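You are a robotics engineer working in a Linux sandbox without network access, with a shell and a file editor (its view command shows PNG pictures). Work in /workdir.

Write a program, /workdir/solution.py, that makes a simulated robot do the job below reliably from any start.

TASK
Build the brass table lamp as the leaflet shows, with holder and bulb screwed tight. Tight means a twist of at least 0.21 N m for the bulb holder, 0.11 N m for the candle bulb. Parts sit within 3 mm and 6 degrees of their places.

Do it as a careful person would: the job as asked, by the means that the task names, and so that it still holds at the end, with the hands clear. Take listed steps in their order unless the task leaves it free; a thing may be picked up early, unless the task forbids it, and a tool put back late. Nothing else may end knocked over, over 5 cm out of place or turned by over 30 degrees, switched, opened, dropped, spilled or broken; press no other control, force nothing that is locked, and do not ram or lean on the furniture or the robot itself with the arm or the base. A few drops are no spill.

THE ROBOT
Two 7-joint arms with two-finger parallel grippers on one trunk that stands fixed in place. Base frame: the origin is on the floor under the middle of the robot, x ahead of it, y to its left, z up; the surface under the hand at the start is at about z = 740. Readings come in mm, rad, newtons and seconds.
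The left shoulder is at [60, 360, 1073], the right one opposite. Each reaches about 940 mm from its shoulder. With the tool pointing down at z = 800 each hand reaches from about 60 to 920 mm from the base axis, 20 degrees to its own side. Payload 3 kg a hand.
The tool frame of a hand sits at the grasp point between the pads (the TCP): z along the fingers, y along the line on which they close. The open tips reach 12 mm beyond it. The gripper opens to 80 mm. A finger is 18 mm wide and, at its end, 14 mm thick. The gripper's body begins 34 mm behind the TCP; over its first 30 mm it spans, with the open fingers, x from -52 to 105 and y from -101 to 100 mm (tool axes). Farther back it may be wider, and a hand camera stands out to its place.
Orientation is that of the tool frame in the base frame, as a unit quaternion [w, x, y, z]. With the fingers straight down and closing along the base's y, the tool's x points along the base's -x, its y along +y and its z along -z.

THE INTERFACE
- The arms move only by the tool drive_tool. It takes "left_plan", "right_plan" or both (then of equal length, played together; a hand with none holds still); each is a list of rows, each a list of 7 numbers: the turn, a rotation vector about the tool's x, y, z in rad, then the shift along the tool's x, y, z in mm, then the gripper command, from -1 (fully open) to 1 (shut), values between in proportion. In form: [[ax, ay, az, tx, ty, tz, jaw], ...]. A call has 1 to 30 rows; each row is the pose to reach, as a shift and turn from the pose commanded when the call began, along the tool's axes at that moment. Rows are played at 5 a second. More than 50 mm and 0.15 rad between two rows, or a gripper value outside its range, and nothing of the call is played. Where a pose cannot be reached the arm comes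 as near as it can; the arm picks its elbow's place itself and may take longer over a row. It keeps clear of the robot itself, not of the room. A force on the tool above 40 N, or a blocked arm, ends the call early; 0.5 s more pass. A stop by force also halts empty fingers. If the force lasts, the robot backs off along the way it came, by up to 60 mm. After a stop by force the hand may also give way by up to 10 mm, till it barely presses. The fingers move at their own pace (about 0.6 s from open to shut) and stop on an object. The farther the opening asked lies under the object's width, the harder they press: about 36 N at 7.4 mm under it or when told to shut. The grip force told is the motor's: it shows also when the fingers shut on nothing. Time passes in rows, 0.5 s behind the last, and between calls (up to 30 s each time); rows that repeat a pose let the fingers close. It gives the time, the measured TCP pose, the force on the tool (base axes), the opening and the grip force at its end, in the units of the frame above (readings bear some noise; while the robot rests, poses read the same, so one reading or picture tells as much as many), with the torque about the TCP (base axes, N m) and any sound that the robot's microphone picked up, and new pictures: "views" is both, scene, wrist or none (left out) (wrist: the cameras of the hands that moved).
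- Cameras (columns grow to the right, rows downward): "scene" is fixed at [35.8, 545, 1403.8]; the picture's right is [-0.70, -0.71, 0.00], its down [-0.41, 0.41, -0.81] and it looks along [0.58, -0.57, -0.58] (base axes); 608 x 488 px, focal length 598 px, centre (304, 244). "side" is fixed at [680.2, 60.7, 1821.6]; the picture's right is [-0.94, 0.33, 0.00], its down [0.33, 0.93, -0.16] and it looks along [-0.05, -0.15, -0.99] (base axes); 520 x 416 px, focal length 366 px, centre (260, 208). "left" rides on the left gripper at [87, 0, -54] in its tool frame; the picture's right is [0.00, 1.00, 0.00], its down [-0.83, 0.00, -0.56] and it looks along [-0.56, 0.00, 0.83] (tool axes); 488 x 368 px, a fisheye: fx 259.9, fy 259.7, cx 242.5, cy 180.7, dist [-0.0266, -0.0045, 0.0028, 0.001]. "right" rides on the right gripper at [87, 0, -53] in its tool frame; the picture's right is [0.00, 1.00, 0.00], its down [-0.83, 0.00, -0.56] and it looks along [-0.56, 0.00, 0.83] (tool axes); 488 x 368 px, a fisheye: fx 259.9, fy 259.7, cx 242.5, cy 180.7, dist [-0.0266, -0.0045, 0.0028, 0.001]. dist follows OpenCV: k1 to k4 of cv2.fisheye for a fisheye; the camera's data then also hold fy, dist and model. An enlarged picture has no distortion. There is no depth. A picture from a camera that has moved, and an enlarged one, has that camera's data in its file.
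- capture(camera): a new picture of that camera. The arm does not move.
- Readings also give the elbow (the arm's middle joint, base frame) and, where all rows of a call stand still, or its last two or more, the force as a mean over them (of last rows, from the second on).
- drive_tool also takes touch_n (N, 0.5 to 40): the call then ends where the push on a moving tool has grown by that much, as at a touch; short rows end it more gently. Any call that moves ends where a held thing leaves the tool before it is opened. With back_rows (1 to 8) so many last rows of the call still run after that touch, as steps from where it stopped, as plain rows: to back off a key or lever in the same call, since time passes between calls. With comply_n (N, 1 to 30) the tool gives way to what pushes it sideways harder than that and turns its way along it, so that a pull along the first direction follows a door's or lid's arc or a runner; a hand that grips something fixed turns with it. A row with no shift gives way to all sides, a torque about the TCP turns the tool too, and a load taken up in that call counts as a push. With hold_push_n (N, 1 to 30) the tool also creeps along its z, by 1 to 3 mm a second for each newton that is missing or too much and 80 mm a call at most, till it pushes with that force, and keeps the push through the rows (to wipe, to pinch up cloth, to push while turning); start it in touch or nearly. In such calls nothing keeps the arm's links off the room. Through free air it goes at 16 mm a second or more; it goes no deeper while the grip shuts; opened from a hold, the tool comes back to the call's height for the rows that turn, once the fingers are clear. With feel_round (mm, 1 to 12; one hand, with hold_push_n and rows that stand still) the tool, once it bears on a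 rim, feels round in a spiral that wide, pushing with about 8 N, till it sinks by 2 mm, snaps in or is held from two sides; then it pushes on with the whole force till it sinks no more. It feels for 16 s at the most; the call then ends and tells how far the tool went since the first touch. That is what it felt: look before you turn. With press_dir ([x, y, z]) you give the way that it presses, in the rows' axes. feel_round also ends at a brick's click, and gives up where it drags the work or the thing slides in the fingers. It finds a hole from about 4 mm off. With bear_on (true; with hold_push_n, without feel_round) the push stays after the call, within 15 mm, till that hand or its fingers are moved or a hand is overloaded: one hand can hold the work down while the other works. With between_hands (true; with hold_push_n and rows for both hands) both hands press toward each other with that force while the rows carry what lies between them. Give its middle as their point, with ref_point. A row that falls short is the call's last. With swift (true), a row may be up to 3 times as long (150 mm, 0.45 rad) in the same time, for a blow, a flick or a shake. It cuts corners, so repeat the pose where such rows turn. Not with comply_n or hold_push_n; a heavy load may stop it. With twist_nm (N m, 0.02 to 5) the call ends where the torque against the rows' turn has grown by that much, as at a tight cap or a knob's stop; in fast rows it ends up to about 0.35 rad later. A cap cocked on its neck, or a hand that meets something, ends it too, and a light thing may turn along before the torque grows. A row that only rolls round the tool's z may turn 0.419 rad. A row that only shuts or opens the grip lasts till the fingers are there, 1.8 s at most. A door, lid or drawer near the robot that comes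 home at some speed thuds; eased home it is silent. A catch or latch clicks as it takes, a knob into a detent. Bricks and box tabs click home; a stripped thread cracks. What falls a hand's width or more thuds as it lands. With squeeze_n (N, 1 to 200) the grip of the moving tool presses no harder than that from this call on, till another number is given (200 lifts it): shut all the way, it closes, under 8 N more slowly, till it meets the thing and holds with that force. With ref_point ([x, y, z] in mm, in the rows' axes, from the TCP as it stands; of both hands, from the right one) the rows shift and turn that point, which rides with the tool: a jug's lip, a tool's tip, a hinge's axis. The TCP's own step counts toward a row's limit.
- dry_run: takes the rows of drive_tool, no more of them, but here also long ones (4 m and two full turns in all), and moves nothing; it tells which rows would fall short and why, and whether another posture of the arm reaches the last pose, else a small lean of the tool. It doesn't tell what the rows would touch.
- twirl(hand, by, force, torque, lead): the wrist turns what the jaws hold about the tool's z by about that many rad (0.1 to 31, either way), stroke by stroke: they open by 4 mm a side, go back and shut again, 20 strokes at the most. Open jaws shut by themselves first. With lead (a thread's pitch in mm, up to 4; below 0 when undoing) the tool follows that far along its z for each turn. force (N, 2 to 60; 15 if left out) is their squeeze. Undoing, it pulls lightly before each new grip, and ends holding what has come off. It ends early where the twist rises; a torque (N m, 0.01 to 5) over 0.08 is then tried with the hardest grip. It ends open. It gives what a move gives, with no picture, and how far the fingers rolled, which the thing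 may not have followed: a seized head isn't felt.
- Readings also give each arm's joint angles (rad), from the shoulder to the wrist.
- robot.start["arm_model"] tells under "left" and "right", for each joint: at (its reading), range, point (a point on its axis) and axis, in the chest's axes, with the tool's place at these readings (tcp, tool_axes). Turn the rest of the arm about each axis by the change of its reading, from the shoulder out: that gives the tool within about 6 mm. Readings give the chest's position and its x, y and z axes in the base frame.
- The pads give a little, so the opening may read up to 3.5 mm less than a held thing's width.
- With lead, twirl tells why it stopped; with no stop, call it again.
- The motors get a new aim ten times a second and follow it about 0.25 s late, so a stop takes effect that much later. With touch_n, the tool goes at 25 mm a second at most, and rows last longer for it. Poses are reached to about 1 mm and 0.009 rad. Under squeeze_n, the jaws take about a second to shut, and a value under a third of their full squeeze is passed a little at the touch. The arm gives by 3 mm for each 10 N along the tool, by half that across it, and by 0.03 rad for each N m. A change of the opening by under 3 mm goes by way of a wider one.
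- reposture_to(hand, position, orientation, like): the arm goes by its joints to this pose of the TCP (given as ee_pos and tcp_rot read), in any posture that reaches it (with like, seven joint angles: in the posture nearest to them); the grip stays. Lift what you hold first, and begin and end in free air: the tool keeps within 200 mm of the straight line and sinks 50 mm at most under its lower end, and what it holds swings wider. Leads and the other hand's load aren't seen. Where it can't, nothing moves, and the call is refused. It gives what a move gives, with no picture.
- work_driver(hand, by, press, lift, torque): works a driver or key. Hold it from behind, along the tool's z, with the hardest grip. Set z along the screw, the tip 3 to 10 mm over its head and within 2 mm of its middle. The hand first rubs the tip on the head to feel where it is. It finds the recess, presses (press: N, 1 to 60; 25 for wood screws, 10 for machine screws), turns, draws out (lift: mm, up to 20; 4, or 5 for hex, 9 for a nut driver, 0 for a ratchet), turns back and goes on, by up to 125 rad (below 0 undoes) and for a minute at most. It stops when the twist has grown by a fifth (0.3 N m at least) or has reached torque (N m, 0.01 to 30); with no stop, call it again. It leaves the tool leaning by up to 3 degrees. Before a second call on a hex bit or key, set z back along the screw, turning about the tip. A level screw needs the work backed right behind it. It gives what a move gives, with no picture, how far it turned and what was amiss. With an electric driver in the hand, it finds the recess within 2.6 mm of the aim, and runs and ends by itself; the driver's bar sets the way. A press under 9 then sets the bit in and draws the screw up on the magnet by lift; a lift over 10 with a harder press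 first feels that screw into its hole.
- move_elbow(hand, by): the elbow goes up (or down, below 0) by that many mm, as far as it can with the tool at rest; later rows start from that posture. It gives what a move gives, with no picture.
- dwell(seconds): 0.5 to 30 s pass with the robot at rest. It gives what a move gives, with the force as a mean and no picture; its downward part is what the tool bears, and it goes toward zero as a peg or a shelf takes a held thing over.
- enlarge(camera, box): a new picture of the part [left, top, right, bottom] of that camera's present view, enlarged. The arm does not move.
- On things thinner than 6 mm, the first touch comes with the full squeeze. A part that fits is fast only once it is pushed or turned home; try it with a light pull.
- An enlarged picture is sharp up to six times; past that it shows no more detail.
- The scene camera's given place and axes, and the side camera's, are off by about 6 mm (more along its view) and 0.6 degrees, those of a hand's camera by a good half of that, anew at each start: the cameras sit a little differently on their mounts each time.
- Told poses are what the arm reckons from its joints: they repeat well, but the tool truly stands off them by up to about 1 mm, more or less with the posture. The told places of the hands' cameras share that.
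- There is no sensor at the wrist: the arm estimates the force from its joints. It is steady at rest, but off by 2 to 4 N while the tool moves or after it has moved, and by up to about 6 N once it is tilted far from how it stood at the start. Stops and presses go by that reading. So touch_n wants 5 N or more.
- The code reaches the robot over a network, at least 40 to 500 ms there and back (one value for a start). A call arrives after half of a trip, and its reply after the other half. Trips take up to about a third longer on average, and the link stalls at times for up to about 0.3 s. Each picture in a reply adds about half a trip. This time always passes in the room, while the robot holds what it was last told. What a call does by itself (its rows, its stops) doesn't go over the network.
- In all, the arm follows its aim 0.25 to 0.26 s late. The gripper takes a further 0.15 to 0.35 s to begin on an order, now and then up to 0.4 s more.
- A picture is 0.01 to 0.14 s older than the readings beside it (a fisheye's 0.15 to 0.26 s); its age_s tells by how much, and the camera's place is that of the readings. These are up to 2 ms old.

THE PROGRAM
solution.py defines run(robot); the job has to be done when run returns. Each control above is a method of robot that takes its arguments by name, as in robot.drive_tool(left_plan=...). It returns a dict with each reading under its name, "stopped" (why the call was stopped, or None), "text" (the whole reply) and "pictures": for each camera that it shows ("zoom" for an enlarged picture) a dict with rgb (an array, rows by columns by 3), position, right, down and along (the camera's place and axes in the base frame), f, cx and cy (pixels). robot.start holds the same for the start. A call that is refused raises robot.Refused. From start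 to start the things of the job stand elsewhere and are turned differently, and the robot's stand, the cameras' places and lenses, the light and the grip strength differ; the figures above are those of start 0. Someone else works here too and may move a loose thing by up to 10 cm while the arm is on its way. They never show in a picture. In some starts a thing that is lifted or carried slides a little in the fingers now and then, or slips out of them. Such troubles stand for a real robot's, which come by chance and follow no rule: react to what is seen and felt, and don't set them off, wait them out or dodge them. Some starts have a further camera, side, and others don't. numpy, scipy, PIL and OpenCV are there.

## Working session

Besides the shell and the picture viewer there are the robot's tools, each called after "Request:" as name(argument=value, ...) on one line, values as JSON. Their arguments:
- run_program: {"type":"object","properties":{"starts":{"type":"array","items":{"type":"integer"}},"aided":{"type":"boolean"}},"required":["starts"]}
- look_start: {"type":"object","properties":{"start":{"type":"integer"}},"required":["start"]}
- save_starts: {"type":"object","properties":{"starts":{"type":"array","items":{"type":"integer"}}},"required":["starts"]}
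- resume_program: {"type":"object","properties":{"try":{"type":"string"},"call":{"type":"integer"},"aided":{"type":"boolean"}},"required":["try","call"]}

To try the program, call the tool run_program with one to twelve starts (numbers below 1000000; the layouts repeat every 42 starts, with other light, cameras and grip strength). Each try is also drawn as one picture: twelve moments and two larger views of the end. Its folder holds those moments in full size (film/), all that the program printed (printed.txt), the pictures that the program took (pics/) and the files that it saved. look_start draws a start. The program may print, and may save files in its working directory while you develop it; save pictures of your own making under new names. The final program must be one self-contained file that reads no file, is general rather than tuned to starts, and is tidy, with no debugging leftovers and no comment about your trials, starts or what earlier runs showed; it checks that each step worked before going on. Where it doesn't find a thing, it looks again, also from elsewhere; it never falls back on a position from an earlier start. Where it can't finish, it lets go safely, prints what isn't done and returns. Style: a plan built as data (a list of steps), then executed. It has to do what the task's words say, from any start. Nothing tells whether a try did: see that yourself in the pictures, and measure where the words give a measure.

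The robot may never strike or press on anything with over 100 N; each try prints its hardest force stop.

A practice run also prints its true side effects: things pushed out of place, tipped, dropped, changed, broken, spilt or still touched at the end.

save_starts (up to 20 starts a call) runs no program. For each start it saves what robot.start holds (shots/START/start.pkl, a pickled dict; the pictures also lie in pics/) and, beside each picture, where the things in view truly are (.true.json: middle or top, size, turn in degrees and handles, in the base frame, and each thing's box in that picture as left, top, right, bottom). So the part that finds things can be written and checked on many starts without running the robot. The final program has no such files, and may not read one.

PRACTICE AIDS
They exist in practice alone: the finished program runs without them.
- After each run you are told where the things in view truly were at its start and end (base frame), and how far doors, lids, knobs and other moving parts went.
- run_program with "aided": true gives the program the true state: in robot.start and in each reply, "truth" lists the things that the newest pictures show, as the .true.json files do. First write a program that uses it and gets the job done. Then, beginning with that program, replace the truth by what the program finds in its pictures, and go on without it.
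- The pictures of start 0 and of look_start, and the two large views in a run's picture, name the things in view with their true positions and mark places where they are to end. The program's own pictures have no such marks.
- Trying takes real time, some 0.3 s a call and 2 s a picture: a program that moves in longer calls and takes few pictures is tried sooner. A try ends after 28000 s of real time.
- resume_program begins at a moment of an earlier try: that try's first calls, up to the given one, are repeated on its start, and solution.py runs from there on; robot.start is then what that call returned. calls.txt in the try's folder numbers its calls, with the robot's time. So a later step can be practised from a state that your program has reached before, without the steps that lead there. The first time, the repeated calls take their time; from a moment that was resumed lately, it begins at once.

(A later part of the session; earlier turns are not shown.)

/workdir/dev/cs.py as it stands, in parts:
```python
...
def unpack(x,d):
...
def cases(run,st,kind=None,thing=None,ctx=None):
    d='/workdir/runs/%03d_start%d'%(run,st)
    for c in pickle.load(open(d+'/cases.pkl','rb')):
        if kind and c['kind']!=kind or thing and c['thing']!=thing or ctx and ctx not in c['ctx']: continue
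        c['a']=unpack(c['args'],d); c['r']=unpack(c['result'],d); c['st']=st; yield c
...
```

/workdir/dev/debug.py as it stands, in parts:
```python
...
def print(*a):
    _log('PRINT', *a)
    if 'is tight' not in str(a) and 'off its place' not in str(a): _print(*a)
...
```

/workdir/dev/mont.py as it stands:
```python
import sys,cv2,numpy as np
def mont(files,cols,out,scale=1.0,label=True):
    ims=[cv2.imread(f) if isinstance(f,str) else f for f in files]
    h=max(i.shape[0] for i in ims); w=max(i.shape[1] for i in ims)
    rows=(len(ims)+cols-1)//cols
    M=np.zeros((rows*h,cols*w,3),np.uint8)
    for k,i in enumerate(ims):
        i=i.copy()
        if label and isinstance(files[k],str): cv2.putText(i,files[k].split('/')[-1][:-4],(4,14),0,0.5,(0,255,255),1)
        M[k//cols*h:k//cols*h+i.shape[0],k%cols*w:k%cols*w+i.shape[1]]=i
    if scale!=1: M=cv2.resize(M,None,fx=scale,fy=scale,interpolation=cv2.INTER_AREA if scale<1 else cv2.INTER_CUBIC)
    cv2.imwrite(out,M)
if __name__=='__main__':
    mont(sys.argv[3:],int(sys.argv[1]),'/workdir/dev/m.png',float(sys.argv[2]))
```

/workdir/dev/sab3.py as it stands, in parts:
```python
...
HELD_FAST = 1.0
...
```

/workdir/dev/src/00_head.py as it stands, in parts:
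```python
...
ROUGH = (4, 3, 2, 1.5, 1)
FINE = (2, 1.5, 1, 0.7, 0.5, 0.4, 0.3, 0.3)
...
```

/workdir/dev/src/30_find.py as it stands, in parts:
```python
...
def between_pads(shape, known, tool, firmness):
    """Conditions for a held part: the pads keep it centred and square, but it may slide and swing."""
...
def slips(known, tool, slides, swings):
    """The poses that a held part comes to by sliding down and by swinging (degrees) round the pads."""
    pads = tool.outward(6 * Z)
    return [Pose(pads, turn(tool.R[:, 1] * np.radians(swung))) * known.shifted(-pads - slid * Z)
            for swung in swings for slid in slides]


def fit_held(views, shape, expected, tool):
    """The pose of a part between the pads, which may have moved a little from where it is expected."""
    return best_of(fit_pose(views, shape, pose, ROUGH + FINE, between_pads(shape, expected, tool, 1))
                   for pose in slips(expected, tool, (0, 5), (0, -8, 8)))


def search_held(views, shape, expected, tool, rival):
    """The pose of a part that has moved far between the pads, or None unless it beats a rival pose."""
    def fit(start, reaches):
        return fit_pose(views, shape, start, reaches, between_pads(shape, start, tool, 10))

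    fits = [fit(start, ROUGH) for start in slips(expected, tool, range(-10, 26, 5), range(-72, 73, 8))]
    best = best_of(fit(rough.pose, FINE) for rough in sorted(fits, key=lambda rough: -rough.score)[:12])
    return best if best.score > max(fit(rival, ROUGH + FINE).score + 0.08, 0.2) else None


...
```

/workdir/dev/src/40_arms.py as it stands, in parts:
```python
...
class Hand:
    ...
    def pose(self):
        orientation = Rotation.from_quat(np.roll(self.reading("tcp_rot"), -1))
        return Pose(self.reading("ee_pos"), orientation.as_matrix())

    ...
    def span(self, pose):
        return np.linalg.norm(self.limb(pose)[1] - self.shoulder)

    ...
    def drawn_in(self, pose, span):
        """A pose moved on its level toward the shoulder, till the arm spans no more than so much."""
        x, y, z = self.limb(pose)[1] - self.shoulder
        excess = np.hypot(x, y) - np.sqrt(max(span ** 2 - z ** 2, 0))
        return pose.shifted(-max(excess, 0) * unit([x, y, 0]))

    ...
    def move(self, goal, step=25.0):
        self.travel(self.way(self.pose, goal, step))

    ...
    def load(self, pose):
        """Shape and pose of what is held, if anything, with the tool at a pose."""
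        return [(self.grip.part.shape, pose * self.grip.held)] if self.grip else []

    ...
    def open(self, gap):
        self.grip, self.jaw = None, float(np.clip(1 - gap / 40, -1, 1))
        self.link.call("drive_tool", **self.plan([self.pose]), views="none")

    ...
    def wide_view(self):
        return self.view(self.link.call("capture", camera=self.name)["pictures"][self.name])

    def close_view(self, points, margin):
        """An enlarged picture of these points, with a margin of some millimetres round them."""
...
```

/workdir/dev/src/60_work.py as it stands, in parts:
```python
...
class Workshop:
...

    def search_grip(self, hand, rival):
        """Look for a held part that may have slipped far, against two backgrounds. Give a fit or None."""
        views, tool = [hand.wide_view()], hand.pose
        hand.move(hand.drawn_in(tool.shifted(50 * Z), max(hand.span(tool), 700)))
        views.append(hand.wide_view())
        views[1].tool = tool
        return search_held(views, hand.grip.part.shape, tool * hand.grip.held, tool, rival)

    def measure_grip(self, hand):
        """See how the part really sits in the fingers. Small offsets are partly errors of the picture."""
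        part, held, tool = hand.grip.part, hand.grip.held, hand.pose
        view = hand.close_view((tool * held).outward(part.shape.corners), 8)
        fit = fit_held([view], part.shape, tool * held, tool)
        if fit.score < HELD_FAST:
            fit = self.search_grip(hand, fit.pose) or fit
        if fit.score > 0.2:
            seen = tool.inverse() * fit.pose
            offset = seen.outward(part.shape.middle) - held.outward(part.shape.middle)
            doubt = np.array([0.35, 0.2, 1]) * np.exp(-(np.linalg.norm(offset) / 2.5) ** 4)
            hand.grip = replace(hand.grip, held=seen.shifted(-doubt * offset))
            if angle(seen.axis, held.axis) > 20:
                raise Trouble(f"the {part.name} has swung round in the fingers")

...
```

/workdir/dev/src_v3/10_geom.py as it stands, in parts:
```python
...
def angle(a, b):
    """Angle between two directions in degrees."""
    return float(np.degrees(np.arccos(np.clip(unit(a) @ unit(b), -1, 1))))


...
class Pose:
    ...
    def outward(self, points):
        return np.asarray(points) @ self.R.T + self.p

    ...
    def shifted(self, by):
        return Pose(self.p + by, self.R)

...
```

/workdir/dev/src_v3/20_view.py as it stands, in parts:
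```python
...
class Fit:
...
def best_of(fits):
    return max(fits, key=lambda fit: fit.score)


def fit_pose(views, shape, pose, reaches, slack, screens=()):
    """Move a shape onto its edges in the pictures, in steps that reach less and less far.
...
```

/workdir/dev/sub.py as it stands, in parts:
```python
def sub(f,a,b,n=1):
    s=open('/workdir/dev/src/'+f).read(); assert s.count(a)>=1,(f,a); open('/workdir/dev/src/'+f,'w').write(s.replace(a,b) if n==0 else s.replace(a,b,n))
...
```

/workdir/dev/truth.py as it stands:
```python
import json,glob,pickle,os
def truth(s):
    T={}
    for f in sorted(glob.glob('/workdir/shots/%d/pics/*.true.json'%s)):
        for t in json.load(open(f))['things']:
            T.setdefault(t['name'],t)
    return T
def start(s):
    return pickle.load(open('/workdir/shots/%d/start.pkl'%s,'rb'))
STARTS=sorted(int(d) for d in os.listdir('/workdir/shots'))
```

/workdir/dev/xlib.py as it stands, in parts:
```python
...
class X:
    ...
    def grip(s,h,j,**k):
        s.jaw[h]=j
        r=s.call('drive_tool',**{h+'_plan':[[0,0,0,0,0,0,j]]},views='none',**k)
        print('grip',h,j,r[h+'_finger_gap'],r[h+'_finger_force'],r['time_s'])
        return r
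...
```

```bash
cd /workdir/dev; cat dv.py | head -30; cat > t68.py <<'EOF'
# close-view check of search candidates (run 042)
from cs import *
import sys
out=[]
for st in map(int,sys.argv[1:]):
    cs=[c for c in cases(42,st) if c['kind'] in('fit_held','search_held')]
    for a,b in zip(cs,cs[1:]):
        if a['kind']!='fit_held' or b['kind']!='search_held': continue
        close,shape,exp,tool=a['a']; views=b['a'][0]; rival=a['r']
        tc=np.array(a['truth']['centre']); tt=a['truth']['tilt']
        def fit(start,reaches,vs=views): return fit_pose(vs,shape,start,reaches,between_pads(shape,start,tool,10))
        fits=[fit(s,ROUGH) for s in slips(exp,tool,range(-10,26,5),range(-72,73,8))]
        top=[fit(r.pose,FINE) for r in sorted(fits,key=lambda r:-r.score)[:12]]
        best=best_of(top); rv=fit(rival.pose,ROUGH+FINE)
        cl=[fit(t.pose,ROUGH[1:]+FINE,close) for t in top]
        err=lambda p:(np.linalg.norm(p.outward(shape.middle)-tc), min(abs(angle(p.axis,Z)-tt),abs(180-angle(p.axis,Z)-tt)) )
        rec=dict(st=st,n=a['n'],thing=a['thing'],rival=(rival.score,rv.score,*err(rival.pose)),top=[(t.score,c.score,*err(t.pose),*err(c.pose)) for t,c in zip(top,cl)])
        out.append(rec)
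        i=int(np.argmax([t.score for t in top]))
        print(st,a['n'],a['thing'][:8].ljust(8),'rival close %.2f wide %.2f err %4.1f/%4.1f'%rec['rival'],'| best wide %.2f close %.2f err %4.1f/%4.1f -> %4.1f/%4.1f'%rec['top'][i],flush=True)
pickle.dump(out,open('t68_%s.pkl'%sys.argv[1],'wb'))
EOF
export OMP_NUM_THREADS=1; (timeout 560 python t68.py 414 400 378 380 389 392 > a.out 2>&1 & timeout 560 python t68.py 385 398 402 406 415 417 > b.out 2>&1; wait); wc -l a.out b.out
```

```text
# dev helpers: load the program's source and saved views
import glob,json,sys,os,time
sys.path.insert(0,'/workdir/dev')
exec(''.join(open(f).read() for f in sorted(glob.glob('/workdir/dev/src/*.py'))))
from truth import truth,start
from mont import mont
np.set_printoptions(precision=2,suppress=True,linewidth=170)
def _q(q): return Rotation.from_quat([q[1],q[2],q[3],q[0]]).as_matrix()
import functools
@functools.cache
def told_mount(st,h):
    S=start(st); d=S['pictures'][h]
    return Pose(np.array(S[h+'_ee_pos']),_q(S[h+'_tcp_rot'])).inverse()*Pose(np.array(d['position']),Rotation.from_matrix(np.array([d['right'],d['down'],d['along']]).T).as_matrix())
def loadview(path,hand=None,mount=None):
    d=json.load(open(path+'.json')); d['rgb']=cv2.imread(path+'.png')[:,:,::-1].copy(); s=d['state']
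    if hand is None: hand=min(('left','right'),key=lambda h:abs(np.linalg.norm(np.array(s[h+'_ee_pos'])-d['position'])-102))
    tool=Pose(np.array(s[hand+'_ee_pos']),_q(s[hand+'_tcp_rot']))
    cam=Pose(np.array(d['position']),Rotation.from_matrix(np.array([d['right'],d['down'],d['along']]).T).as_matrix())
    told=told_mount(int(path.split('_start')[1].split('/')[0]),hand)
    v=View(d,Camera(told) if mount is None else mount[hand],tool,s[hand+'_finger_gap']); v.hand=hand; v.state=s
    return v
def draw(view,items,k=1,box=None):
    im=cv2.resize(view.rgb[:,:,::-1],None,fx=k,fy=k,interpolation=cv2.INTER_CUBIC)
    for shape,pose in items:
        p,t=shape.edges(pose.inward(view.camera.p)); p=pose.outward(p); uv=view.project(p); ok=view.sees(p,uv)
        for q,o in zip(uv,ok):
            if abs(q).max()<1e4: cv2.circle(im,(int((q[0]*k-.5)*16),int((q[1]*k-.5)*16)),14,(0,0,255) if o else (255,128,0),-1,cv2.LINE_AA,4)
    return im
import pickle
def mounts(s):
0 a.out
0 b.out
0 totalbash: 15120 Killed                     timeout 560 python t68.py 385 398 402 406 415 417 > b.out 2>&1
```

```bash
cd /workdir/dev; free -m | head -3; python - <<'EOF'
import re
s=open('t68.py').read()
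s=s.replace("""    cs=[c for c in cases(42,st) if c['kind'] in('fit_held','search_held')]
    for a,b in zip(cs,cs[1:]):
        if a['kind']!='fit_held' or b['kind']!='search_held': continue
""","""    d='/workdir/runs/042_start%d'%st
    cs=[c for c in pickle.load(open(d+'/cases.pkl','rb')) if c['kind'] in('fit_held','search_held')]
    for a,b in zip(cs,cs[1:]):
        if a['kind']!='fit_held' or b['kind']!='search_held': continue
        a=dict(a,a=unpack(a['args'],d),r=unpack(a['result'],d)); b=dict(b,a=unpack(b['args'],d))
""")
open('t68.py','w').write(s)
EOF
export OMP_NUM_THREADS=1; (timeout 560 python t68.py 414 400 378 380 389 392 > a.out 2>&1 & timeout 560 python t68.py 385 398 402 406 415 417 > b.out 2>&1; wait); wc -l a.out b.out
```

```text
               total        used        free      shared  buff/cache   available
Mem:            3984         280        3802          13          50        3704
Swap:              0           0           0
   76 a.out
   91 b.out
  167 total
```

```bash
cd /workdir/dev; python - <<'EOF'
import pickle,numpy as np
R=pickle.load(open('t68_414.pkl','rb'))+pickle.load(open('t68_385.pkl','rb'))
print(len(R))
bad=lambda e,a: e>3.5 or a>5
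for r in R:
    rc,rw,re,ra=r['rival']
    t=max(r['top'],key=lambda t:t[0])
    jump=t[0]>max(rw+.08,.2) and rc<.45
    if bad(re,ra) or (t[0]>max(rw+.08,.2) and bad(t[2],t[3])) or (rc<.45 and bad(t[2],t[3])):
        tc=max(r['top'],key=lambda t:t[1]); ts=max(r['top'],key=lambda t:t[1]+t[0])
        print(r['st'],r['n'],r['thing'][:7].ljust(7),'riv c%.2f w%.2f e%4.1f/%4.1f'%r['rival'],'|bw w%.2f c%.2f e%4.1f/%4.1f>%4.1f/%4.1f'%t,'|sum w%.2f c%.2f e%4.1f/%4.1f'%(ts[0],ts[1],ts[4],ts[5]),'JUMP' if jump else '')
EOF
```

```text
167
414 168 chimney riv c0.44 w0.15 e 2.3/ 1.5 |bw w0.26 c0.54 e32.8/51.8>33.0/51.9 |sum w0.26 c0.54 e33.0/51.9 JUMP
400 106 collar  riv c0.23 w0.11 e 9.6/14.2 |bw w0.30 c0.66 e 1.3/ 0.2> 1.4/ 0.1 |sum w0.30 c0.66 e 1.4/ 0.1 JUMP
400 204 column  riv c0.23 w0.17 e 3.9/13.5 |bw w0.28 c0.68 e 4.8/ 6.5> 2.7/ 1.2 |sum w0.26 c0.79 e 1.5/ 0.1 JUMP
400 256 bead    riv c0.20 w0.08 e 7.9/20.7 |bw w0.26 c0.60 e 2.1/ 0.5> 1.7/ 0.1 |sum w0.26 c0.60 e 1.7/ 0.1 JUMP
400 319 sleeve  riv c0.22 w0.09 e 8.6/20.4 |bw w0.37 c0.89 e 1.3/ 0.0> 1.2/ 0.1 |sum w0.37 c0.89 e 1.2/ 0.1 JUMP
400 384 cup     riv c0.15 w0.05 e 5.6/20.9 |bw w0.23 c0.63 e 1.8/ 0.1> 1.7/ 0.1 |sum w0.23 c0.63 e 1.7/ 0.1 JUMP
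400 443 bulb ho riv c0.53 w0.06 e 4.5/19.5 |bw w0.31 c0.75 e 2.0/ 0.5> 1.9/ 0.3 |sum w0.31 c0.75 e 1.9/ 0.3 
400 539 bulb    riv c0.31 w0.16 e 7.5/17.8 |bw w0.21 c0.65 e 1.5/ 0.9> 1.3/ 0.2 |sum w0.21 c0.65 e 1.3/ 0.2 
400 669 chimney riv c0.26 w0.16 e15.6/13.6 |bw w0.15 c0.35 e18.2/14.2>17.8/15.6 |sum w0.15 c0.39 e19.8/12.9 
378 107 collar  riv c0.27 w0.19 e 1.7/11.2 |bw w0.27 c0.64 e 1.0/ 0.9> 1.0/ 0.6 |sum w0.27 c0.64 e 1.0/ 0.6 JUMP
378 153 column  riv c0.19 w0.10 e10.2/ 1.7 |bw w0.26 c0.06 e30.0/36.4>29.9/33.5 |sum w0.19 c0.77 e 0.8/ 0.7 JUMP
378 429 bulb    riv c0.29 w0.09 e 9.1/ 9.1 |bw w0.22 c0.53 e 2.7/ 1.8> 1.3/ 0.7 |sum w0.21 c0.57 e 1.1/ 0.7 JUMP
378 560 chimney riv c0.21 w0.11 e12.4/10.8 |bw w0.29 c0.73 e 0.8/ 0.3> 0.7/ 0.2 |sum w0.29 c0.73 e 0.7/ 0.2 JUMP
378 702 shade   riv c0.14 w0.12 e12.3/19.3 |bw w0.24 c0.55 e 1.0/ 0.2> 0.9/ 0.3 |sum w0.24 c0.55 e 0.9/ 0.3 JUMP
380 220 column  riv c0.43 w0.22 e 2.1/ 3.3 |bw w0.35 c0.39 e19.8/ 0.7>18.8/ 0.5 |sum w0.35 c0.39 e18.8/ 0.5 JUMP
380 442 bulb ho riv c0.17 w0.08 e 4.2/ 1.9 |bw w0.23 c0.18 e31.0/51.1>29.6/48.2 |sum w0.23 c0.18 e29.6/48.2 JUMP
392 106 collar  riv c0.15 w0.24 e 9.1/ 0.1 |bw w0.29 c0.66 e 0.9/ 0.0> 0.8/ 0.1 |sum w0.29 c0.67 e 0.8/ 0.1 
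392 160 column  riv c0.26 w0.22 e 5.3/ 1.6 |bw w0.34 c0.73 e 1.0/ 0.5> 1.0/ 0.4 |sum w0.34 c0.73 e 1.0/ 0.4 JUMP
392 209 bead    riv c0.47 w0.21 e 1.0/ 5.2 |bw w0.22 c0.60 e 1.2/ 1.1> 0.9/ 0.2 |sum w0.22 c0.60 e 0.9/ 0.2 
392 256 sleeve  riv c0.30 w0.12 e 3.6/13.0 |bw w0.27 c0.67 e 4.1/ 1.1> 3.8/ 1.6 |sum w0.27 c0.67 e 3.8/ 1.6 JUMP
392 303 cup     riv c0.22 w0.04 e10.4/25.3 |bw w0.21 c0.65 e 1.5/ 1.2> 0.7/ 0.2 |sum w0.21 c0.65 e 0.7/ 0.2 JUMP
392 364 bulb ho riv c0.32 w0.13 e 3.1/ 4.0 |bw w0.20 c0.10 e28.9/ 5.2>29.4/ 1.8 |sum w0.17 c0.60 e 0.6/ 0.3 
392 527 bulb    riv c0.29 w0.11 e 6.7/12.2 |bw w0.18 c0.51 e 1.3/ 2.5> 1.1/ 1.3 |sum w0.15 c0.55 e 1.6/ 0.0 
385 255 bead    riv c0.15 w0.08 e 6.8/ 6.0 |bw w0.16 c0.54 e 2.9/ 0.3> 1.4/ 0.5 |sum w0.16 c0.54 e 1.4/ 0.5 
385 301 sleeve  riv c0.37 w0.14 e 7.6/11.8 |bw w0.28 c0.76 e 1.0/ 0.2> 0.8/ 0.1 |sum w0.28 c0.76 e 0.8/ 0.1 JUMP
385 354 cup     riv c0.20 w0.09 e12.9/12.5 |bw w0.22 c0.51 e 1.2/ 0.3> 1.0/ 0.2 |sum w0.22 c0.51 e 1.0/ 0.2 JUMP
385 510 bulb ho riv c0.32 w0.08 e 1.5/16.6 |bw w0.28 c0.68 e 1.1/ 0.1> 1.0/ 0.1 |sum w0.28 c0.68 e 1.0/ 0.1 JUMP
385 580 bulb ho riv c0.37 w0.16 e 1.6/ 9.7 |bw w0.37 c0.32 e 6.6/ 6.7> 7.3/ 5.8 |sum w0.22 c0.68 e 0.7/ 0.1 JUMP
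385 666 bulb    riv c0.20 w0.11 e 6.9/ 3.4 |bw w0.15 c0.20 e 1.2/30.7> 2.0/30.5 |sum w0.13 c0.55 e 0.8/ 0.7 
385 741 chimney riv c0.17 w0.07 e12.3/12.9 |bw w0.22 c0.49 e 0.1/ 0.0> 0.2/ 0.1 |sum w0.22 c0.49 e 0.2/ 0.1 JUMP
398 159 column  riv c0.79 w0.31 e 1.2/ 0.2 |bw w0.43 c0.34 e11.0/12.2> 9.3/11.3 |sum w0.31 c0.79 e 1.2/ 1.2 
398 208 bead    riv c0.18 w0.11 e 6.4/ 1.6 |bw w0.35 c0.80 e 0.5/ 1.9> 0.5/ 1.2 |sum w0.35 c0.80 e 0.5/ 1.2 JUMP
398 254 sleeve  riv c0.40 w0.19 e 3.1/17.9 |bw w0.38 c0.89 e 1.7/ 0.0> 1.4/ 0.4 |sum w0.38 c0.89 e 1.4/ 0.4 JUMP
398 353 bulb ho riv c0.28 w0.12 e 2.1/ 6.1 |bw w0.27 c0.63 e 0.8/ 0.8> 0.5/ 0.6 |sum w0.27 c0.63 e 0.5/ 0.6 JUMP
398 390 bulb ho riv c0.45 w0.16 e 1.4/ 3.1 |bw w0.20 c0.09 e24.9/ 5.3>25.4/ 0.7 |sum w0.17 c0.64 e 1.0/ 0.1 
398 581 chimney riv c0.24 w0.08 e 6.7/ 7.7 |bw w0.23 c0.56 e 0.8/ 0.1> 0.7/ 0.3 |sum w0.23 c0.56 e 0.7/ 0.3 JUMP
398 673 shade   riv c0.17 w0.11 e10.6/16.4 |bw w0.24 c0.59 e 0.8/ 0.1> 0.6/ 0.2 |sum w0.24 c0.59 e 0.6/ 0.2 JUMP
406 106 collar  riv c0.41 w0.26 e 0.7/ 6.0 |bw w0.30 c0.64 e 1.0/ 0.3> 1.0/ 0.2 |sum w0.30 c0.64 e 1.0/ 0.2 
406 157 column  riv c0.18 w0.08 e12.3/21.4 |bw w0.39 c0.86 e 1.4/ 0.4> 1.3/ 0.7 |sum w0.39 c0.86 e 1.3/ 0.7 JUMP
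406 222 bead    riv c0.19 w0.09 e 5.7/21.7 |bw w0.23 c0.53 e 0.9/ 0.9> 0.7/ 0.4 |sum w0.23 c0.53 e 0.7/ 0.5 JUMP
406 287 sleeve  riv c0.34 w0.10 e 8.1/19.0 |bw w0.29 c0.81 e 0.8/ 0.2> 0.8/ 0.2 |sum w0.29 c0.81 e 0.8/ 0.2 JUMP
406 343 cup     riv c0.17 w0.08 e 4.0/24.7 |bw w0.22 c0.56 e 1.9/ 0.8> 1.6/ 0.5 |sum w0.22 c0.56 e 1.6/ 0.5 JUMP
406 466 bulb ho riv c0.47 w0.18 e 0.4/ 7.3 |bw w0.30 c0.75 e 0.8/ 0.1> 0.7/ 0.0 |sum w0.30 c0.75 e 0.7/ 0.0 
406 543 bulb ho riv c0.44 w0.17 e 1.0/ 6.8 |bw w0.29 c0.73 e 0.9/ 0.1> 0.7/ 0.1 |sum w0.29 c0.73 e 0.7/ 0.1 JUMP
406 738 chimney riv c0.40 w0.07 e 2.6/ 0.8 |bw w0.12 c0.36 e 4.1/ 2.7> 2.0/ 1.3 |sum w0.12 c0.36 e 2.0/ 1.3 
406 780 shade   riv c0.34 w0.15 e 4.5/ 4.5 |bw w0.25 c0.54 e 1.0/ 0.5> 0.8/ 0.5 |sum w0.25 c0.54 e 0.8/ 0.5 JUMP
406 813 shade   riv c0.32 w0.23 e 3.9/ 4.8 |bw w0.24 c0.54 e 0.6/ 0.1> 0.4/ 0.0 |sum w0.24 c0.54 e 0.4/ 0.0 
417 153 column  riv c0.22 w0.10 e 5.0/22.3 |bw w0.38 c0.86 e 0.3/ 0.2> 0.3/ 0.3 |sum w0.38 c0.86 e 0.3/ 0.3 JUMP
417 214 bead    riv c0.14 w0.06 e 4.8/25.6 |bw w0.19 c0.47 e 0.7/ 0.1> 0.9/ 0.2 |sum w0.19 c0.47 e 0.9/ 0.2 
417 275 sleeve  riv c0.74 w0.17 e10.0/23.8 |bw w0.32 c0.79 e 0.6/ 0.2> 0.5/ 0.2 |sum w0.32 c0.79 e 0.5/ 0.2 
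417 391 bulb ho riv c0.37 w0.17 e 2.7/12.4 |bw w0.28 c0.74 e 1.2/ 1.0> 1.1/ 0.7 |sum w0.28 c0.74 e 1.1/ 0.7 JUMP
417 483 bulb    riv c0.31 w0.12 e 3.7/ 9.0 |bw w0.23 c0.57 e 1.3/ 6.3> 0.9/ 1.4 |sum w0.19 c0.65 e 0.1/ 0.2 JUMP
417 669 shade   riv c0.13 w0.08 e13.9/22.2 |bw w0.23 c0.59 e 0.5/ 0.2> 0.4/ 0.4 |sum w0.23 c0.59 e 0.4/ 0.4 JUMP
```

```bash
cd /workdir/dev; python - <<'EOF'
s=open('t68.py').read()
s=s.replace("rival=a['r']\n","rival=a['r']\n        views[1].tool=views[0].tool\n        if rival.score>0.56: continue\n")
s=s.replace("cl=[fit(t.pose,ROUGH[1:]+FINE,close) for t in top]","cl=[fit(t.pose,FINE,close) for t in top]; al=[fit(t.pose,FINE,close+views) for t in top]; ra=fit(rival.pose,FINE,close+views); rc=fit(rival.pose,FINE,close)")
s=s.replace("for t,c in zip(top,cl)])","for t,c in zip(top,cl)],all=[(x.score,*err(x.pose)) for x in al],ra=ra.score,rc=rc.score)")
open('t68.py','w').write(s)
EOF
export OMP_NUM_THREADS=1; (timeout 560 python t68.py 414 400 378 380 389 392 > a.out 2>&1 & timeout 560 python t68.py 385 398 402 406 415 417 > b.out 2>&1; wait); wc -l a.out b.out
cat > t69.py <<'EOF'
import pickle,numpy as np
R=pickle.load(open('t68_414.pkl','rb'))+pickle.load(open('t68_385.pkl','rb'))
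print(len(R))
bad=lambda e,a: e>3.5 or a>5
for r in R:
    rc,rw,re,ra=r['rival']
    t=max(r['top'],key=lambda t:t[0])
    jump=t[0]>max(rw+.08,.2) and rc<.45
    ts=max(r['top'],key=lambda t:t[1]+t[0]); al=max(r['all'])
    if (bad(re,ra) and not jump) or bad(t[2],t[3]) or bad(*ts[4:]) or bad(*al[1:]):
        print(r['st'],r['n'],r['thing'][:7].ljust(7),'riv c%.2f w%.2f e%4.1f/%4.1f'%r['rival'],'a%.2f'%r['ra'],'|bw w%.2f c%.2f e%4.1f/%4.1f'%t[:4],'|sum w%.2f c%.2f e%4.1f/%4.1f'%(ts[0],ts[1],ts[4],ts[5]),'|all %.2f e%4.1f/%4.1f'%al,'JUMP' if jump else '')
EOF
python t69.py
```

```text
  40 a.out
  38 b.out
  78 total
78
414 168 chimney riv c0.44 w0.24 e 2.3/ 1.5 a0.34 |bw w0.37 c0.21 e17.4/14.5 |sum w0.33 c0.55 e 0.9/ 0.5 |all 0.39 e17.5/14.6 JUMP
400 264 bead    riv c0.50 w0.57 e 2.0/ 0.6 a0.54 |bw w0.57 c0.48 e 3.7/ 0.4 |sum w0.57 c0.48 e 2.9/ 0.6 |all 0.55 e 3.5/ 0.5 
400 392 cup     riv c0.50 w0.38 e 1.0/ 0.4 a0.46 |bw w0.41 c0.50 e 1.2/ 0.5 |sum w0.36 c0.65 e13.3/26.6 |all 0.47 e13.3/26.4 
400 443 bulb ho riv c0.53 w0.27 e 4.5/19.5 a0.43 |bw w0.69 c0.76 e 1.9/ 0.4 |sum w0.69 c0.76 e 1.9/ 0.3 |all 0.72 e 1.8/ 0.3 
400 669 chimney riv c0.26 w0.45 e15.6/13.6 a0.22 |bw w0.25 c0.27 e 3.0/ 1.3 |sum w0.22 c0.37 e 9.6/11.1 |all 0.37 e 9.0/10.6 
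380 220 column  riv c0.43 w0.41 e 2.1/ 3.3 a0.42 |bw w0.41 c0.30 e12.9/ 1.6 |sum w0.41 c0.44 e 2.1/ 6.5 |all 0.43 e 2.0/ 6.6 
380 442 bulb ho riv c0.17 w0.32 e 4.2/ 1.9 a0.26 |bw w0.35 c0.16 e 1.0/ 0.3 |sum w0.35 c0.17 e 1.3/ 0.1 |all 0.29 e 0.9/ 0.3 
392 209 bead    riv c0.47 w0.41 e 1.0/ 5.2 a0.49 |bw w0.44 c0.59 e 0.9/ 0.5 |sum w0.44 c0.60 e 0.9/ 0.8 |all 0.51 e 0.9/ 0.7 
398 353 bulb ho riv c0.28 w0.54 e 2.1/ 6.1 a0.57 |bw w0.54 c0.62 e 0.7/ 0.8 |sum w0.54 c0.62 e 0.5/ 0.6 |all 0.58 e 0.6/ 0.7 
406 106 collar  riv c0.41 w0.58 e 0.7/ 6.0 a0.60 |bw w0.61 c0.64 e 1.0/ 0.1 |sum w0.61 c0.64 e 1.0/ 0.2 |all 0.63 e 0.9/ 0.2 
406 466 bulb ho riv c0.47 w0.38 e 0.4/ 7.3 a0.42 |bw w0.67 c0.75 e 0.6/ 0.1 |sum w0.67 c0.75 e 0.7/ 0.0 |all 0.71 e 0.6/ 0.1 
406 813 shade   riv c0.32 w0.56 e 3.9/ 4.8 a0.46 |bw w0.56 c0.54 e 0.5/ 0.2 |sum w0.56 c0.54 e 0.3/ 0.1 |all 0.56 e 0.4/ 0.1 
```

```bash
cd /workdir/dev; cat > t70.py <<'EOF'
import pickle,numpy as np
R=pickle.load(open('t68_414.pkl','rb'))+pickle.load(open('t68_385.pkl','rb'))
for r in R:
    rc,rw,re,ra=r['rival']
    ts=max(r['top'],key=lambda t:t[1]+t[0])
    print(r['st'],str(r['n']).rjust(3),r['thing'][:7].ljust(7),'riv c%.2f w%.2f e%4.1f/%4.1f'%r['rival'],'|sum c%.2f w%.2f e%4.1f/%4.1f'%(ts[1],ts[0],ts[4],ts[5]),'gain %.2f %.2f'%(ts[1]-rc,ts[0]-rw))
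EOF
python t70.py | sort -k4.2,4.5 | cut -c1-110
```

```text
378 312 cup     riv c0.47 w0.44 e 1.8/ 3.0 |sum c0.60 w0.45 e 1.2/ 0.5 gain 0.13 0.01
380 363 cup     riv c0.55 w0.44 e 1.1/ 0.2 |sum c0.54 w0.44 e 1.2/ 0.3 gain -0.00 0.00
385 354 cup     riv c0.20 w0.17 e12.9/12.5 |sum c0.52 w0.43 e 1.0/ 0.2 gain 0.31 0.26
392 303 cup     riv c0.22 w0.13 e10.4/25.3 |sum c0.66 w0.42 e 0.5/ 0.1 gain 0.43 0.29
392 311 cup     riv c0.49 w0.43 e 0.9/ 0.2 |sum c0.48 w0.44 e 0.9/ 0.1 gain -0.01 0.01
392 320 cup     riv c0.55 w0.40 e 1.1/ 0.7 |sum c0.54 w0.40 e 1.3/ 0.9 gain -0.00 0.00
400 384 cup     riv c0.15 w0.14 e 5.6/20.9 |sum c0.63 w0.49 e 1.7/ 0.1 gain 0.48 0.35
400 392 cup     riv c0.50 w0.38 e 1.0/ 0.4 |sum c0.65 w0.36 e13.3/26.6 gain 0.15 -0.02
400 402 cup     riv c0.52 w0.46 e 0.9/ 0.2 |sum c0.52 w0.47 e 0.9/ 0.3 gain -0.01 0.00
406 343 cup     riv c0.17 w0.15 e 4.0/24.7 |sum c0.56 w0.44 e 1.5/ 0.4 gain 0.39 0.30
406 421 cup     riv c0.50 w0.47 e 1.7/ 0.7 |sum c0.61 w0.48 e 0.5/ 0.1 gain 0.11 0.01
378 205 bead    riv c0.46 w0.50 e 0.3/ 2.6 |sum c0.54 w0.51 e 0.7/ 0.3 gain 0.08 0.01
378 429 bulb    riv c0.29 w0.29 e 9.1/ 9.1 |sum c0.57 w0.48 e 1.1/ 0.1 gain 0.28 0.19
380 268 bead    riv c0.55 w0.46 e 0.6/ 0.6 |sum c0.54 w0.47 e 0.7/ 0.7 gain -0.01 0.01
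385 255 bead    riv c0.15 w0.17 e 6.8/ 6.0 |sum c0.52 w0.42 e 0.8/ 0.0 gain 0.37 0.25
385 666 bulb    riv c0.20 w0.18 e 6.9/ 3.4 |sum c0.55 w0.35 e 0.6/ 0.9 gain 0.35 0.16
389 197 bead    riv c0.56 w0.48 e 1.1/ 0.4 |sum c0.56 w0.47 e 1.6/ 0.8 gain 0.00 -0.01
392 209 bead    riv c0.47 w0.41 e 1.0/ 5.2 |sum c0.60 w0.44 e 0.9/ 0.8 gain 0.13 0.03
392 527 bulb    riv c0.29 w0.29 e 6.7/12.2 |sum c0.55 w0.41 e 1.4/ 0.4 gain 0.26 0.12
398 208 bead    riv c0.18 w0.20 e 6.4/ 1.6 |sum c0.78 w0.74 e 0.5/ 1.1 gain 0.61 0.55
400 256 bead    riv c0.20 w0.31 e 7.9/20.7 |sum c0.60 w0.60 e 1.6/ 0.1 gain 0.40 0.29
400 264 bead    riv c0.50 w0.57 e 2.0/ 0.6 |sum c0.48 w0.57 e 2.9/ 0.6 gain -0.02 -0.00
400 539 bulb    riv c0.31 w0.30 e 7.5/17.8 |sum c0.65 w0.53 e 1.2/ 0.0 gain 0.34 0.22
400 546 bulb    riv c0.55 w0.55 e 0.6/ 0.4 |sum c0.57 w0.56 e 1.0/ 0.2 gain 0.02 0.01
400 556 bulb    riv c0.50 w0.35 e 0.7/ 0.2 |sum c0.52 w0.34 e 0.9/ 0.3 gain 0.01 -0.01
402 200 bead    riv c0.53 w0.41 e 0.3/ 0.3 |sum c0.53 w0.41 e 0.3/ 0.3 gain 0.00 -0.00
406 222 bead    riv c0.19 w0.19 e 5.7/21.7 |sum c0.54 w0.49 e 0.6/ 1.0 gain 0.35 0.30
406 230 bead    riv c0.50 w0.55 e 1.3/ 0.2 |sum c0.48 w0.55 e 1.8/ 0.4 gain -0.02 0.00
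414 300 bead    riv c0.50 w0.45 e 0.9/ 0.2 |sum c0.50 w0.48 e 1.3/ 0.2 gain -0.01 0.02
415 194 bead    riv c0.53 w0.35 e 0.4/ 0.7 |sum c0.52 w0.36 e 0.5/ 0.9 gain -0.01 0.01
417 214 bead    riv c0.14 w0.06 e 4.8/25.6 |sum c0.47 w0.43 e 1.0/ 0.3 gain 0.33 0.36
417 222 bead    riv c0.40 w0.41 e 0.3/ 0.2 |sum c0.42 w0.40 e 1.1/ 0.1 gain 0.02 -0.02
417 232 bead    riv c0.49 w0.44 e 0.6/ 0.2 |sum c0.50 w0.44 e 0.9/ 0.6 gain 0.01 -0.00
417 483 bulb    riv c0.31 w0.36 e 3.7/ 9.0 |sum c0.65 w0.50 e 0.3/ 0.1 gain 0.34 0.14
378 665 shade   riv c0.42 w0.63 e 1.0/ 1.8 |sum c0.60 w0.63 e 1.0/ 0.5 gain 0.18 0.00
378 702 shade   riv c0.14 w0.25 e12.3/19.3 |sum c0.55 w0.57 e 1.0/ 0.3 gain 0.41 0.32
398 673 shade   riv c0.17 w0.24 e10.6/16.4 |sum c0.60 w0.58 e 0.6/ 0.2 gain 0.43 0.35
406 780 shade   riv c0.34 w0.30 e 4.5/ 4.5 |sum c0.54 w0.58 e 0.8/ 0.5 gain 0.20 0.27
406 813 shade   riv c0.32 w0.56 e 3.9/ 4.8 |sum c0.54 w0.56 e 0.3/ 0.1 gain 0.22 0.00
417 601 shade   riv c0.28 w0.63 e 2.7/ 1.1 |sum c0.59 w0.63 e 0.7/ 0.1 gain 0.32 0.00
417 669 shade   riv c0.13 w0.21 e13.9/22.2 |sum c0.60 w0.59 e 0.4/ 0.4 gain 0.47 0.38
378 107 collar  riv c0.27 w0.49 e 1.7/11.2 |sum c0.64 w0.57 e 1.0/ 0.6 gain 0.37 0.08
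378 153 column  riv c0.19 w0.10 e10.2/ 1.7 |sum c0.79 w0.66 e 0.6/ 0.3 gain 0.60 0.56
380 220 column  riv c0.43 w0.41 e 2.1/ 3.3 |sum c0.44 w0.41 e 2.1/ 6.5 gain 0.00 -0.01
385 301 sleeve  riv c0.37 w0.38 e 7.6/11.8 |sum c0.76 w0.73 e 0.8/ 0.2 gain 0.39 0.34
392 106 collar  riv c0.15 w0.22 e 9.1/ 0.1 |sum c0.67 w0.59 e 0.8/ 0.1 gain 0.52 0.37
392 160 column  riv c0.26 w0.40 e 5.3/ 1.6 |sum c0.73 w0.66 e 1.0/ 0.3 gain 0.47 0.26
392 256 sleeve  riv c0.30 w0.24 e 3.6/13.0 |sum c0.87 w0.77 e 0.9/ 0.4 gain 0.57 0.52
398 254 sleeve  riv c0.40 w0.26 e 3.1/17.9 |sum c0.91 w0.87 e 1.0/ 0.4 gain 0.50 0.61
400 106 collar  riv c0.23 w0.56 e 9.6/14.2 |sum c0.66 w0.65 e 1.4/ 0.0 gain 0.43 0.09
400 204 column  riv c0.23 w0.32 e 3.9/13.5 |sum c0.78 w0.69 e 1.7/ 0.0 gain 0.56 0.37
400 319 sleeve  riv c0.22 w0.19 e 8.6/20.4 |sum c0.89 w0.80 e 1.1/ 0.1 gain 0.67 0.60
406 106 collar  riv c0.41 w0.58 e 0.7/ 6.0 |sum c0.64 w0.61 e 1.0/ 0.2 gain 0.23 0.04
406 157 column  riv c0.18 w0.23 e12.3/21.4 |sum c0.86 w0.84 e 1.2/ 0.7 gain 0.68 0.61
406 287 sleeve  riv c0.34 w0.29 e 8.1/19.0 |sum c0.81 w0.79 e 0.7/ 0.2 gain 0.47 0.50
417 104 collar  riv c0.50 w0.62 e 0.8/ 2.4 |sum c0.64 w0.64 e 1.1/ 0.7 gain 0.14 0.03
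417 153 column  riv c0.22 w0.28 e 5.0/22.3 |sum c0.86 w0.86 e 0.3/ 0.3 gain 0.64 0.58
380 404 bulb ho riv c0.56 w0.48 e 1.1/ 0.5 |sum c0.54 w0.47 e 1.2/ 0.7 gain -0.02 -0.01
380 442 bulb ho riv c0.17 w0.32 e 4.2/ 1.9 |sum c0.17 w0.35 e 1.3/ 0.1 gain 0.00 0.03
385 510 bulb ho riv c0.32 w0.24 e 1.5/16.6 |sum c0.68 w0.61 e 1.0/ 0.2 gain 0.36 0.36
385 544 bulb ho riv c0.37 w0.38 e 0.7/ 4.6 |sum c0.66 w0.57 e 0.2/ 0.4 gain 0.30 0.20
385 580 bulb ho riv c0.37 w0.32 e 1.6/ 9.7 |sum c0.68 w0.51 e 0.7/ 0.1 gain 0.31 0.20
392 364 bulb ho riv c0.32 w0.56 e 3.1/ 4.0 |sum c0.62 w0.56 e 0.7/ 0.6 gain 0.29 0.00
392 459 bulb ho riv c0.54 w0.58 e 0.9/ 0.6 |sum c0.65 w0.58 e 1.1/ 0.6 gain 0.11 0.00
398 353 bulb ho riv c0.28 w0.54 e 2.1/ 6.1 |sum c0.62 w0.54 e 0.5/ 0.6 gain 0.34 -0.01
398 390 bulb ho riv c0.45 w0.39 e 1.4/ 3.1 |sum c0.65 w0.63 e 1.0/ 0.2 gain 0.21 0.24
400 443 bulb ho riv c0.53 w0.27 e 4.5/19.5 |sum c0.76 w0.69 e 1.9/ 0.3 gain 0.23 0.42
406 466 bulb ho riv c0.47 w0.38 e 0.4/ 7.3 |sum c0.75 w0.67 e 0.7/ 0.0 gain 0.28 0.29
406 543 bulb ho riv c0.44 w0.38 e 1.0/ 6.8 |sum c0.73 w0.67 e 0.7/ 0.1 gain 0.30 0.29
417 391 bulb ho riv c0.37 w0.37 e 2.7/12.4 |sum c0.74 w0.61 e 1.1/ 0.7 gain 0.37 0.24
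378 560 chimney riv c0.21 w0.20 e12.4/10.8 |sum c0.73 w0.62 e 0.6/ 0.2 gain 0.52 0.42
385 741 chimney riv c0.17 w0.14 e12.3/12.9 |sum c0.49 w0.37 e 0.4/ 0.1 gain 0.32 0.24
398 581 chimney riv c0.24 w0.28 e 6.7/ 7.7 |sum c0.59 w0.47 e 0.4/ 0.2 gain 0.35 0.18
400 669 chimney riv c0.26 w0.45 e15.6/13.6 |sum c0.37 w0.22 e 9.6/11.1 gain 0.11 -0.23
406 738 chimney riv c0.40 w0.40 e 2.6/ 0.8 |sum c0.56 w0.52 e 0.7/ 0.4 gain 0.16 0.12
414 168 chimney riv c0.44 w0.24 e 2.3/ 1.5 |sum c0.55 w0.33 e 0.9/ 0.5 gain 0.11 0.09
414 581 chimney riv c0.54 w0.44 e 1.1/ 0.1 |sum c0.54 w0.44 e 1.1/ 0.1 gain -0.01 0.00
417 557 chimney riv c0.50 w0.48 e 2.1/ 1.8 |sum c0.66 w0.54 e 0.4/ 0.6 gain 0.16 0.06
```

```bash
cd /workdir/dev; python - <<'EOF'
from sub import *
sub('src/30_find.py','''def search_held(views, shape, expected, tool, rival):
    """The pose of a part that has moved far between the pads, or None unless it beats a rival pose."""
    def fit(start, reaches):
        return fit_pose(views, shape, start, reaches, between_pads(shape, start, tool, 10))

    fits = [fit(start, ROUGH) for start in slips(expected, tool, range(-10, 26, 5), range(-72, 73, 8))]
    best = best_of(fit(rough.pose, FINE) for rough in sorted(fits, key=lambda rough: -rough.score)[:12])
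    return best if best.score > max(fit(rival, ROUGH + FINE).score + 0.08, 0.2) else None
''','''def search_held(wide, shape, expected, tool, close, rival):
    """The pose of a part that may have moved far between the pads, judged by wide and close views alike.

    A rival fit to the close views stands unless another is clearly better.
    """
    def fit(views, start, reaches=FINE):
        return fit_pose(views, shape, start, reaches, between_pads(shape, start, tool, 10))

    def judged(near, far):
        return Fit(near.pose, (near.score + far.score) / 2)

    starts = slips(expected, tool, range(-10, 26, 5), range(-72, 73, 8))
    rough = sorted((fit(wide, start, ROUGH) for start in starts), key=lambda far: -far.score)
    fine = [fit(wide, far.pose) for far in rough[:12]]
    best = best_of(judged(fit(close, far.pose), far) for far in fine)
    return best if best.score > judged(rival, fit(wide, rival.pose)).score + 0.04 else rival
''')
sub('src/60_work.py','''    def search_grip(self, hand, rival):
        """Look for a held part that may have slipped far, against two backgrounds. Give a fit or None."""
        views, tool = [hand.wide_view()], hand.pose
        hand.move(hand.drawn_in(tool.shifted(50 * Z), max(hand.span(tool), 700)))
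        views.append(hand.wide_view())
        views[1].tool = tool
        return search_held(views, hand.grip.part.shape, tool * hand.grip.held, tool, rival)
''','''    def search_grip(self, hand, close, rival):
        """Look for a held part that may have slipped far, against two backgrounds."""
        wide, tool = [hand.wide_view()], hand.pose
        hand.move(hand.drawn_in(tool.shifted(50 * Z), max(hand.span(tool), 700)))
        wide.append(hand.wide_view())
        wide[1].tool = tool
        return search_held(wide, hand.grip.part.shape, tool * hand.grip.held, tool, close, rival)
''')
sub('src/60_work.py','''        view = hand.close_view((tool * held).outward(part.shape.corners), 8)
        fit = fit_held([view], part.shape, tool * held, tool)
        if fit.score < HELD_FAST:
            fit = self.search_grip(hand, fit.pose) or fit
''','''        close = [hand.close_view((tool * held).outward(part.shape.corners), 8)]
        fit = fit_held(close, part.shape, tool * held, tool)
        if fit.score < HELD_FAST:
            fit = self.search_grip(hand, close, fit)
''')
EOF
ls ../runs/040_start373 ../runs/041_start373; grep -h 'fit_held\|search_held\|held \[' ../runs/04[01]_start373/log.txt | cut -c1-180
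cat > t71.py <<'EOF'
from cs import *
import sys
for run,st in eval(sys.argv[1]):
    d='/workdir/runs/%03d_start%d'%(run,st)
    cs=[c for c in pickle.load(open(d+'/cases.pkl','rb')) if c['kind'] in('fit_held','search_held')]
    for a,b in zip(cs,cs[1:]):
        if a['kind']!='fit_held' or b['kind']!='search_held' or a['result'][1][2]>.5: continue
        close,shape,exp,tool=unpack(a['args'],d); rival=unpack(a['result'],d); wide=unpack(b['args'],d)[0]
        wide[1].tool=wide[0].tool
        f=search_held(wide,shape,exp,tool,close,rival)
        tc=np.array(a['truth']['centre']); tt=a['truth']['tilt']
        err=lambda p:(np.linalg.norm(p.outward(shape.middle)-tc), min(abs(angle(p.axis,Z)-tt),abs(180-angle(p.axis,Z)-tt)) )
        e=err(f.pose)
        print(run,st,a['n'],a['thing'][:8].ljust(8),'rival %.2f err %4.1f/%4.1f'%(rival.score,*err(rival.pose)),'-> %.2f err %4.1f/%4.1f'%(f.score,*e),'kept' if f is rival else '','BAD' if e[0]>3 or e[1]>4 else '',flush=True)
EOF
export OMP_NUM_THREADS=1; (timeout 560 python t71.py "[(42,s) for s in (414,400,378,380,389,392)]" > a.out 2>&1 & timeout 560 python t71.py "[(42,s) for s in (385,398,402,406,415,417)]" > b.out 2>&1; wait); cat a.out b.out | wc -l; cat a.out b.out | grep 'BAD\|kept\|414\|Error'
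```

```text
../runs/040_start373:
calls.txt
cases.pkl
film
film.png
log.txt
pics
printed.txt
solution.py

../runs/041_start373:
calls.txt
cases.pkl
film
film.png
log.txt
pics
printed.txt
solution.py
   1    0.0    fit_held 0.2s score 0.25 chimney at [ 720.2  -43.8 1057. ] tilt 12.4 | err [ 0.2 10.2 13. ] true tilt 15
   4 1023.3    search_held 3.5s score 0.36 chimney at [ 719.6  -54.  1043.9] tilt 14.7 | err [  8.6   4.  -50.1] true tilt 15
   4 1023.3    held [14.  -1.5 63.5] axis deg [-14.4   2.2] gap 48.5 j [ 10.  39.  30.  53. -18.  92. -47.]
  10 1033.6    fit_held 0.2s score 0.54 chimney at [ 721.4  -39.9 1062.4] tilt 0.2 | err [ 0.4  0.1 -0.6] true tilt 0
  10 1033.6    held [13.5 -2.3 63.5] axis deg [-14.3   2.2] gap 48.5 j [  4.  27.  27.  80.  -7.  62. -11.]
   1    0.0    fit_held 0.2s score 0.10 chimney at [ 382.8 -440.9 1055.9] tilt 0.9 | err [53.8 -0.9 -6.1] true tilt 63
   4 1053.9    search_held 2.9s score 0.53 chimney at [ 330.3 -440.5 1061.1] tilt 62.8 | err [  1.3  -0.5 -50.9] true tilt 63
   7 1059.9    fit_held 0.2s score 0.52 chimney at [ 330.  -440.5 1061.1] tilt 62.8 | err [ 1.  -0.5 -0.9] true tilt 63
   7 1059.9    held [50.2 -0.4 38.7] axis deg [-51.1   0.2] gap 48.3 j [-13. -41.  -1. 152.  -1.  69. -13.]
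  14 1074.5    fit_held 0.3s score 0.67 chimney at [ 719.2  -35.1 1062.2] tilt 5.0 | err [0.2 0.9 0.2] true tilt 5
  14 1074.5    held [48.3 -0.4 41.9] axis deg [-48.6   0.2] gap 48.3 j [  -8.   34.   27.   81.   52.   72. -104.]
8
TypeError: search_held() takes 5 positional arguments but 6 were given
TypeError: search_held() takes 5 positional arguments but 6 were givenTraceback (most recent call last):
  File "<stdin>", line 2, in <module>
  File "/workdir/dev/sub.py", line 2, in sub
    s=open('/workdir/dev/src/'+f).read(); assert s.count(a)>=1,(f,a); open('/workdir/dev/src/'+f,'w').write(s.replace(a,b) if n==0 else s.replace(a,b,n))
      ~~~~^^^^^^^^^^^^^^^^^^^^^^^
FileNotFoundError: [Errno 2] No such file or directory: '/workdir/dev/src/src/30_find.py'
```

```bash
cd /workdir/dev; python - <<'EOF'
from sub import *
sub('30_find.py','''def search_held(views, shape, expected, tool, rival):
    """The pose of a part that has moved far between the pads, or None unless it beats a rival pose."""
    def fit(start, reaches):
        return fit_pose(views, shape, start, reaches, between_pads(shape, start, tool, 10))

    fits = [fit(start, ROUGH) for start in slips(expected, tool, range(-10, 26, 5), range(-72, 73, 8))]
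    best = best_of(fit(rough.pose, FINE) for rough in sorted(fits, key=lambda rough: -rough.score)[:12])
    return best if best.score > max(fit(rival, ROUGH + FINE).score + 0.08, 0.2) else None
''','''def search_held(wide, shape, expected, tool, close, rival):
    """The pose of a part that may have moved far between the pads, judged by wide and close views alike.

    A rival fit to the close views stands unless another is clearly better.
    """
    def fit(views, start, reaches=FINE):
        return fit_pose(views, shape, start, reaches, between_pads(shape, start, tool, 10))

    def judged(near, far):
        return Fit(near.pose, (near.score + far.score) / 2)

    starts = slips(expected, tool, range(-10, 26, 5), range(-72, 73, 8))
    rough = sorted((fit(wide, start, ROUGH) for start in starts), key=lambda far: -far.score)
    fine = [fit(wide, far.pose) for far in rough[:12]]
    best = best_of(judged(fit(close, far.pose), far) for far in fine)
    return best if best.score > judged(rival, fit(wide, rival.pose)).score + 0.04 else rival
''')
sub('60_work.py','''    def search_grip(self, hand, rival):
        """Look for a held part that may have slipped far, against two backgrounds. Give a fit or None."""
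        views, tool = [hand.wide_view()], hand.pose
        hand.move(hand.drawn_in(tool.shifted(50 * Z), max(hand.span(tool), 700)))
        views.append(hand.wide_view())
        views[1].tool = tool
        return search_held(views, hand.grip.part.shape, tool * hand.grip.held, tool, rival)
''','''    def search_grip(self, hand, close, rival):
        """Look for a held part that may have slipped far, against two backgrounds."""
        wide, tool = [hand.wide_view()], hand.pose
        hand.move(hand.drawn_in(tool.shifted(50 * Z), max(hand.span(tool), 700)))
        wide.append(hand.wide_view())
        wide[1].tool = tool
        return search_held(wide, hand.grip.part.shape, tool * hand.grip.held, tool, close, rival)
''')
sub('60_work.py','''        view = hand.close_view((tool * held).outward(part.shape.corners), 8)
        fit = fit_held([view], part.shape, tool * held, tool)
        if fit.score < HELD_FAST:
            fit = self.search_grip(hand, fit.pose) or fit
''','''        close = [hand.close_view((tool * held).outward(part.shape.corners), 8)]
        fit = fit_held(close, part.shape, tool * held, tool)
        if fit.score < HELD_FAST:
            fit = self.search_grip(hand, close, fit)
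''')
EOF
export OMP_NUM_THREADS=1; (timeout 560 python t71.py "[(42,s) for s in (414,400,378,380,389,392)]" > a.out 2>&1 & timeout 560 python t71.py "[(42,s) for s in (385,398,402,406,415,417)]" > b.out 2>&1; wait); cat a.out b.out | wc -l; cat a.out b.out | grep 'BAD\|kept\|414\|Error'; python t71.py "[(40,373),(41,373)]" 2>&1 | tail
```

```text
59
42 414 168 chimney  rival 0.44 err  2.3/ 1.5 -> 0.44 err  0.9/ 0.5  
42 400 669 chimney  rival 0.26 err 15.6/13.6 -> 0.29 err  9.6/11.1  BAD
42 380 220 column   rival 0.43 err  2.1/ 3.3 -> 0.43 err  2.1/ 3.3 kept 
42 380 442 bulb hol rival 0.17 err  4.2/ 1.9 -> 0.17 err  4.2/ 1.9 kept BAD
42 392 311 cup      rival 0.49 err  0.9/ 0.2 -> 0.49 err  0.9/ 0.2 kept 
42 417 222 bead     rival 0.40 err  0.3/ 0.2 -> 0.40 err  0.3/ 0.2 kept 
42 417 232 bead     rival 0.49 err  0.6/ 0.2 -> 0.49 err  0.6/ 0.2 kept 
  File "/workdir/dev/cs.py", line 19, in unpack
    if k=='List': return [unpack(y,d) for y in v]
                          ~~~~~~^^^^^
  File "/workdir/dev/cs.py", line 12, in unpack
    f=[picmap(d)[v['n']]]
       ~~~~~~^^^
  File "/workdir/dev/cs.py", line 8, in picmap
    assert len(ns)==len(fs),(len(ns),len(fs)); return dict(zip(ns,fs))
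           ^^^^^^^^^^^^^^^^
AssertionError: (121, 10)
```

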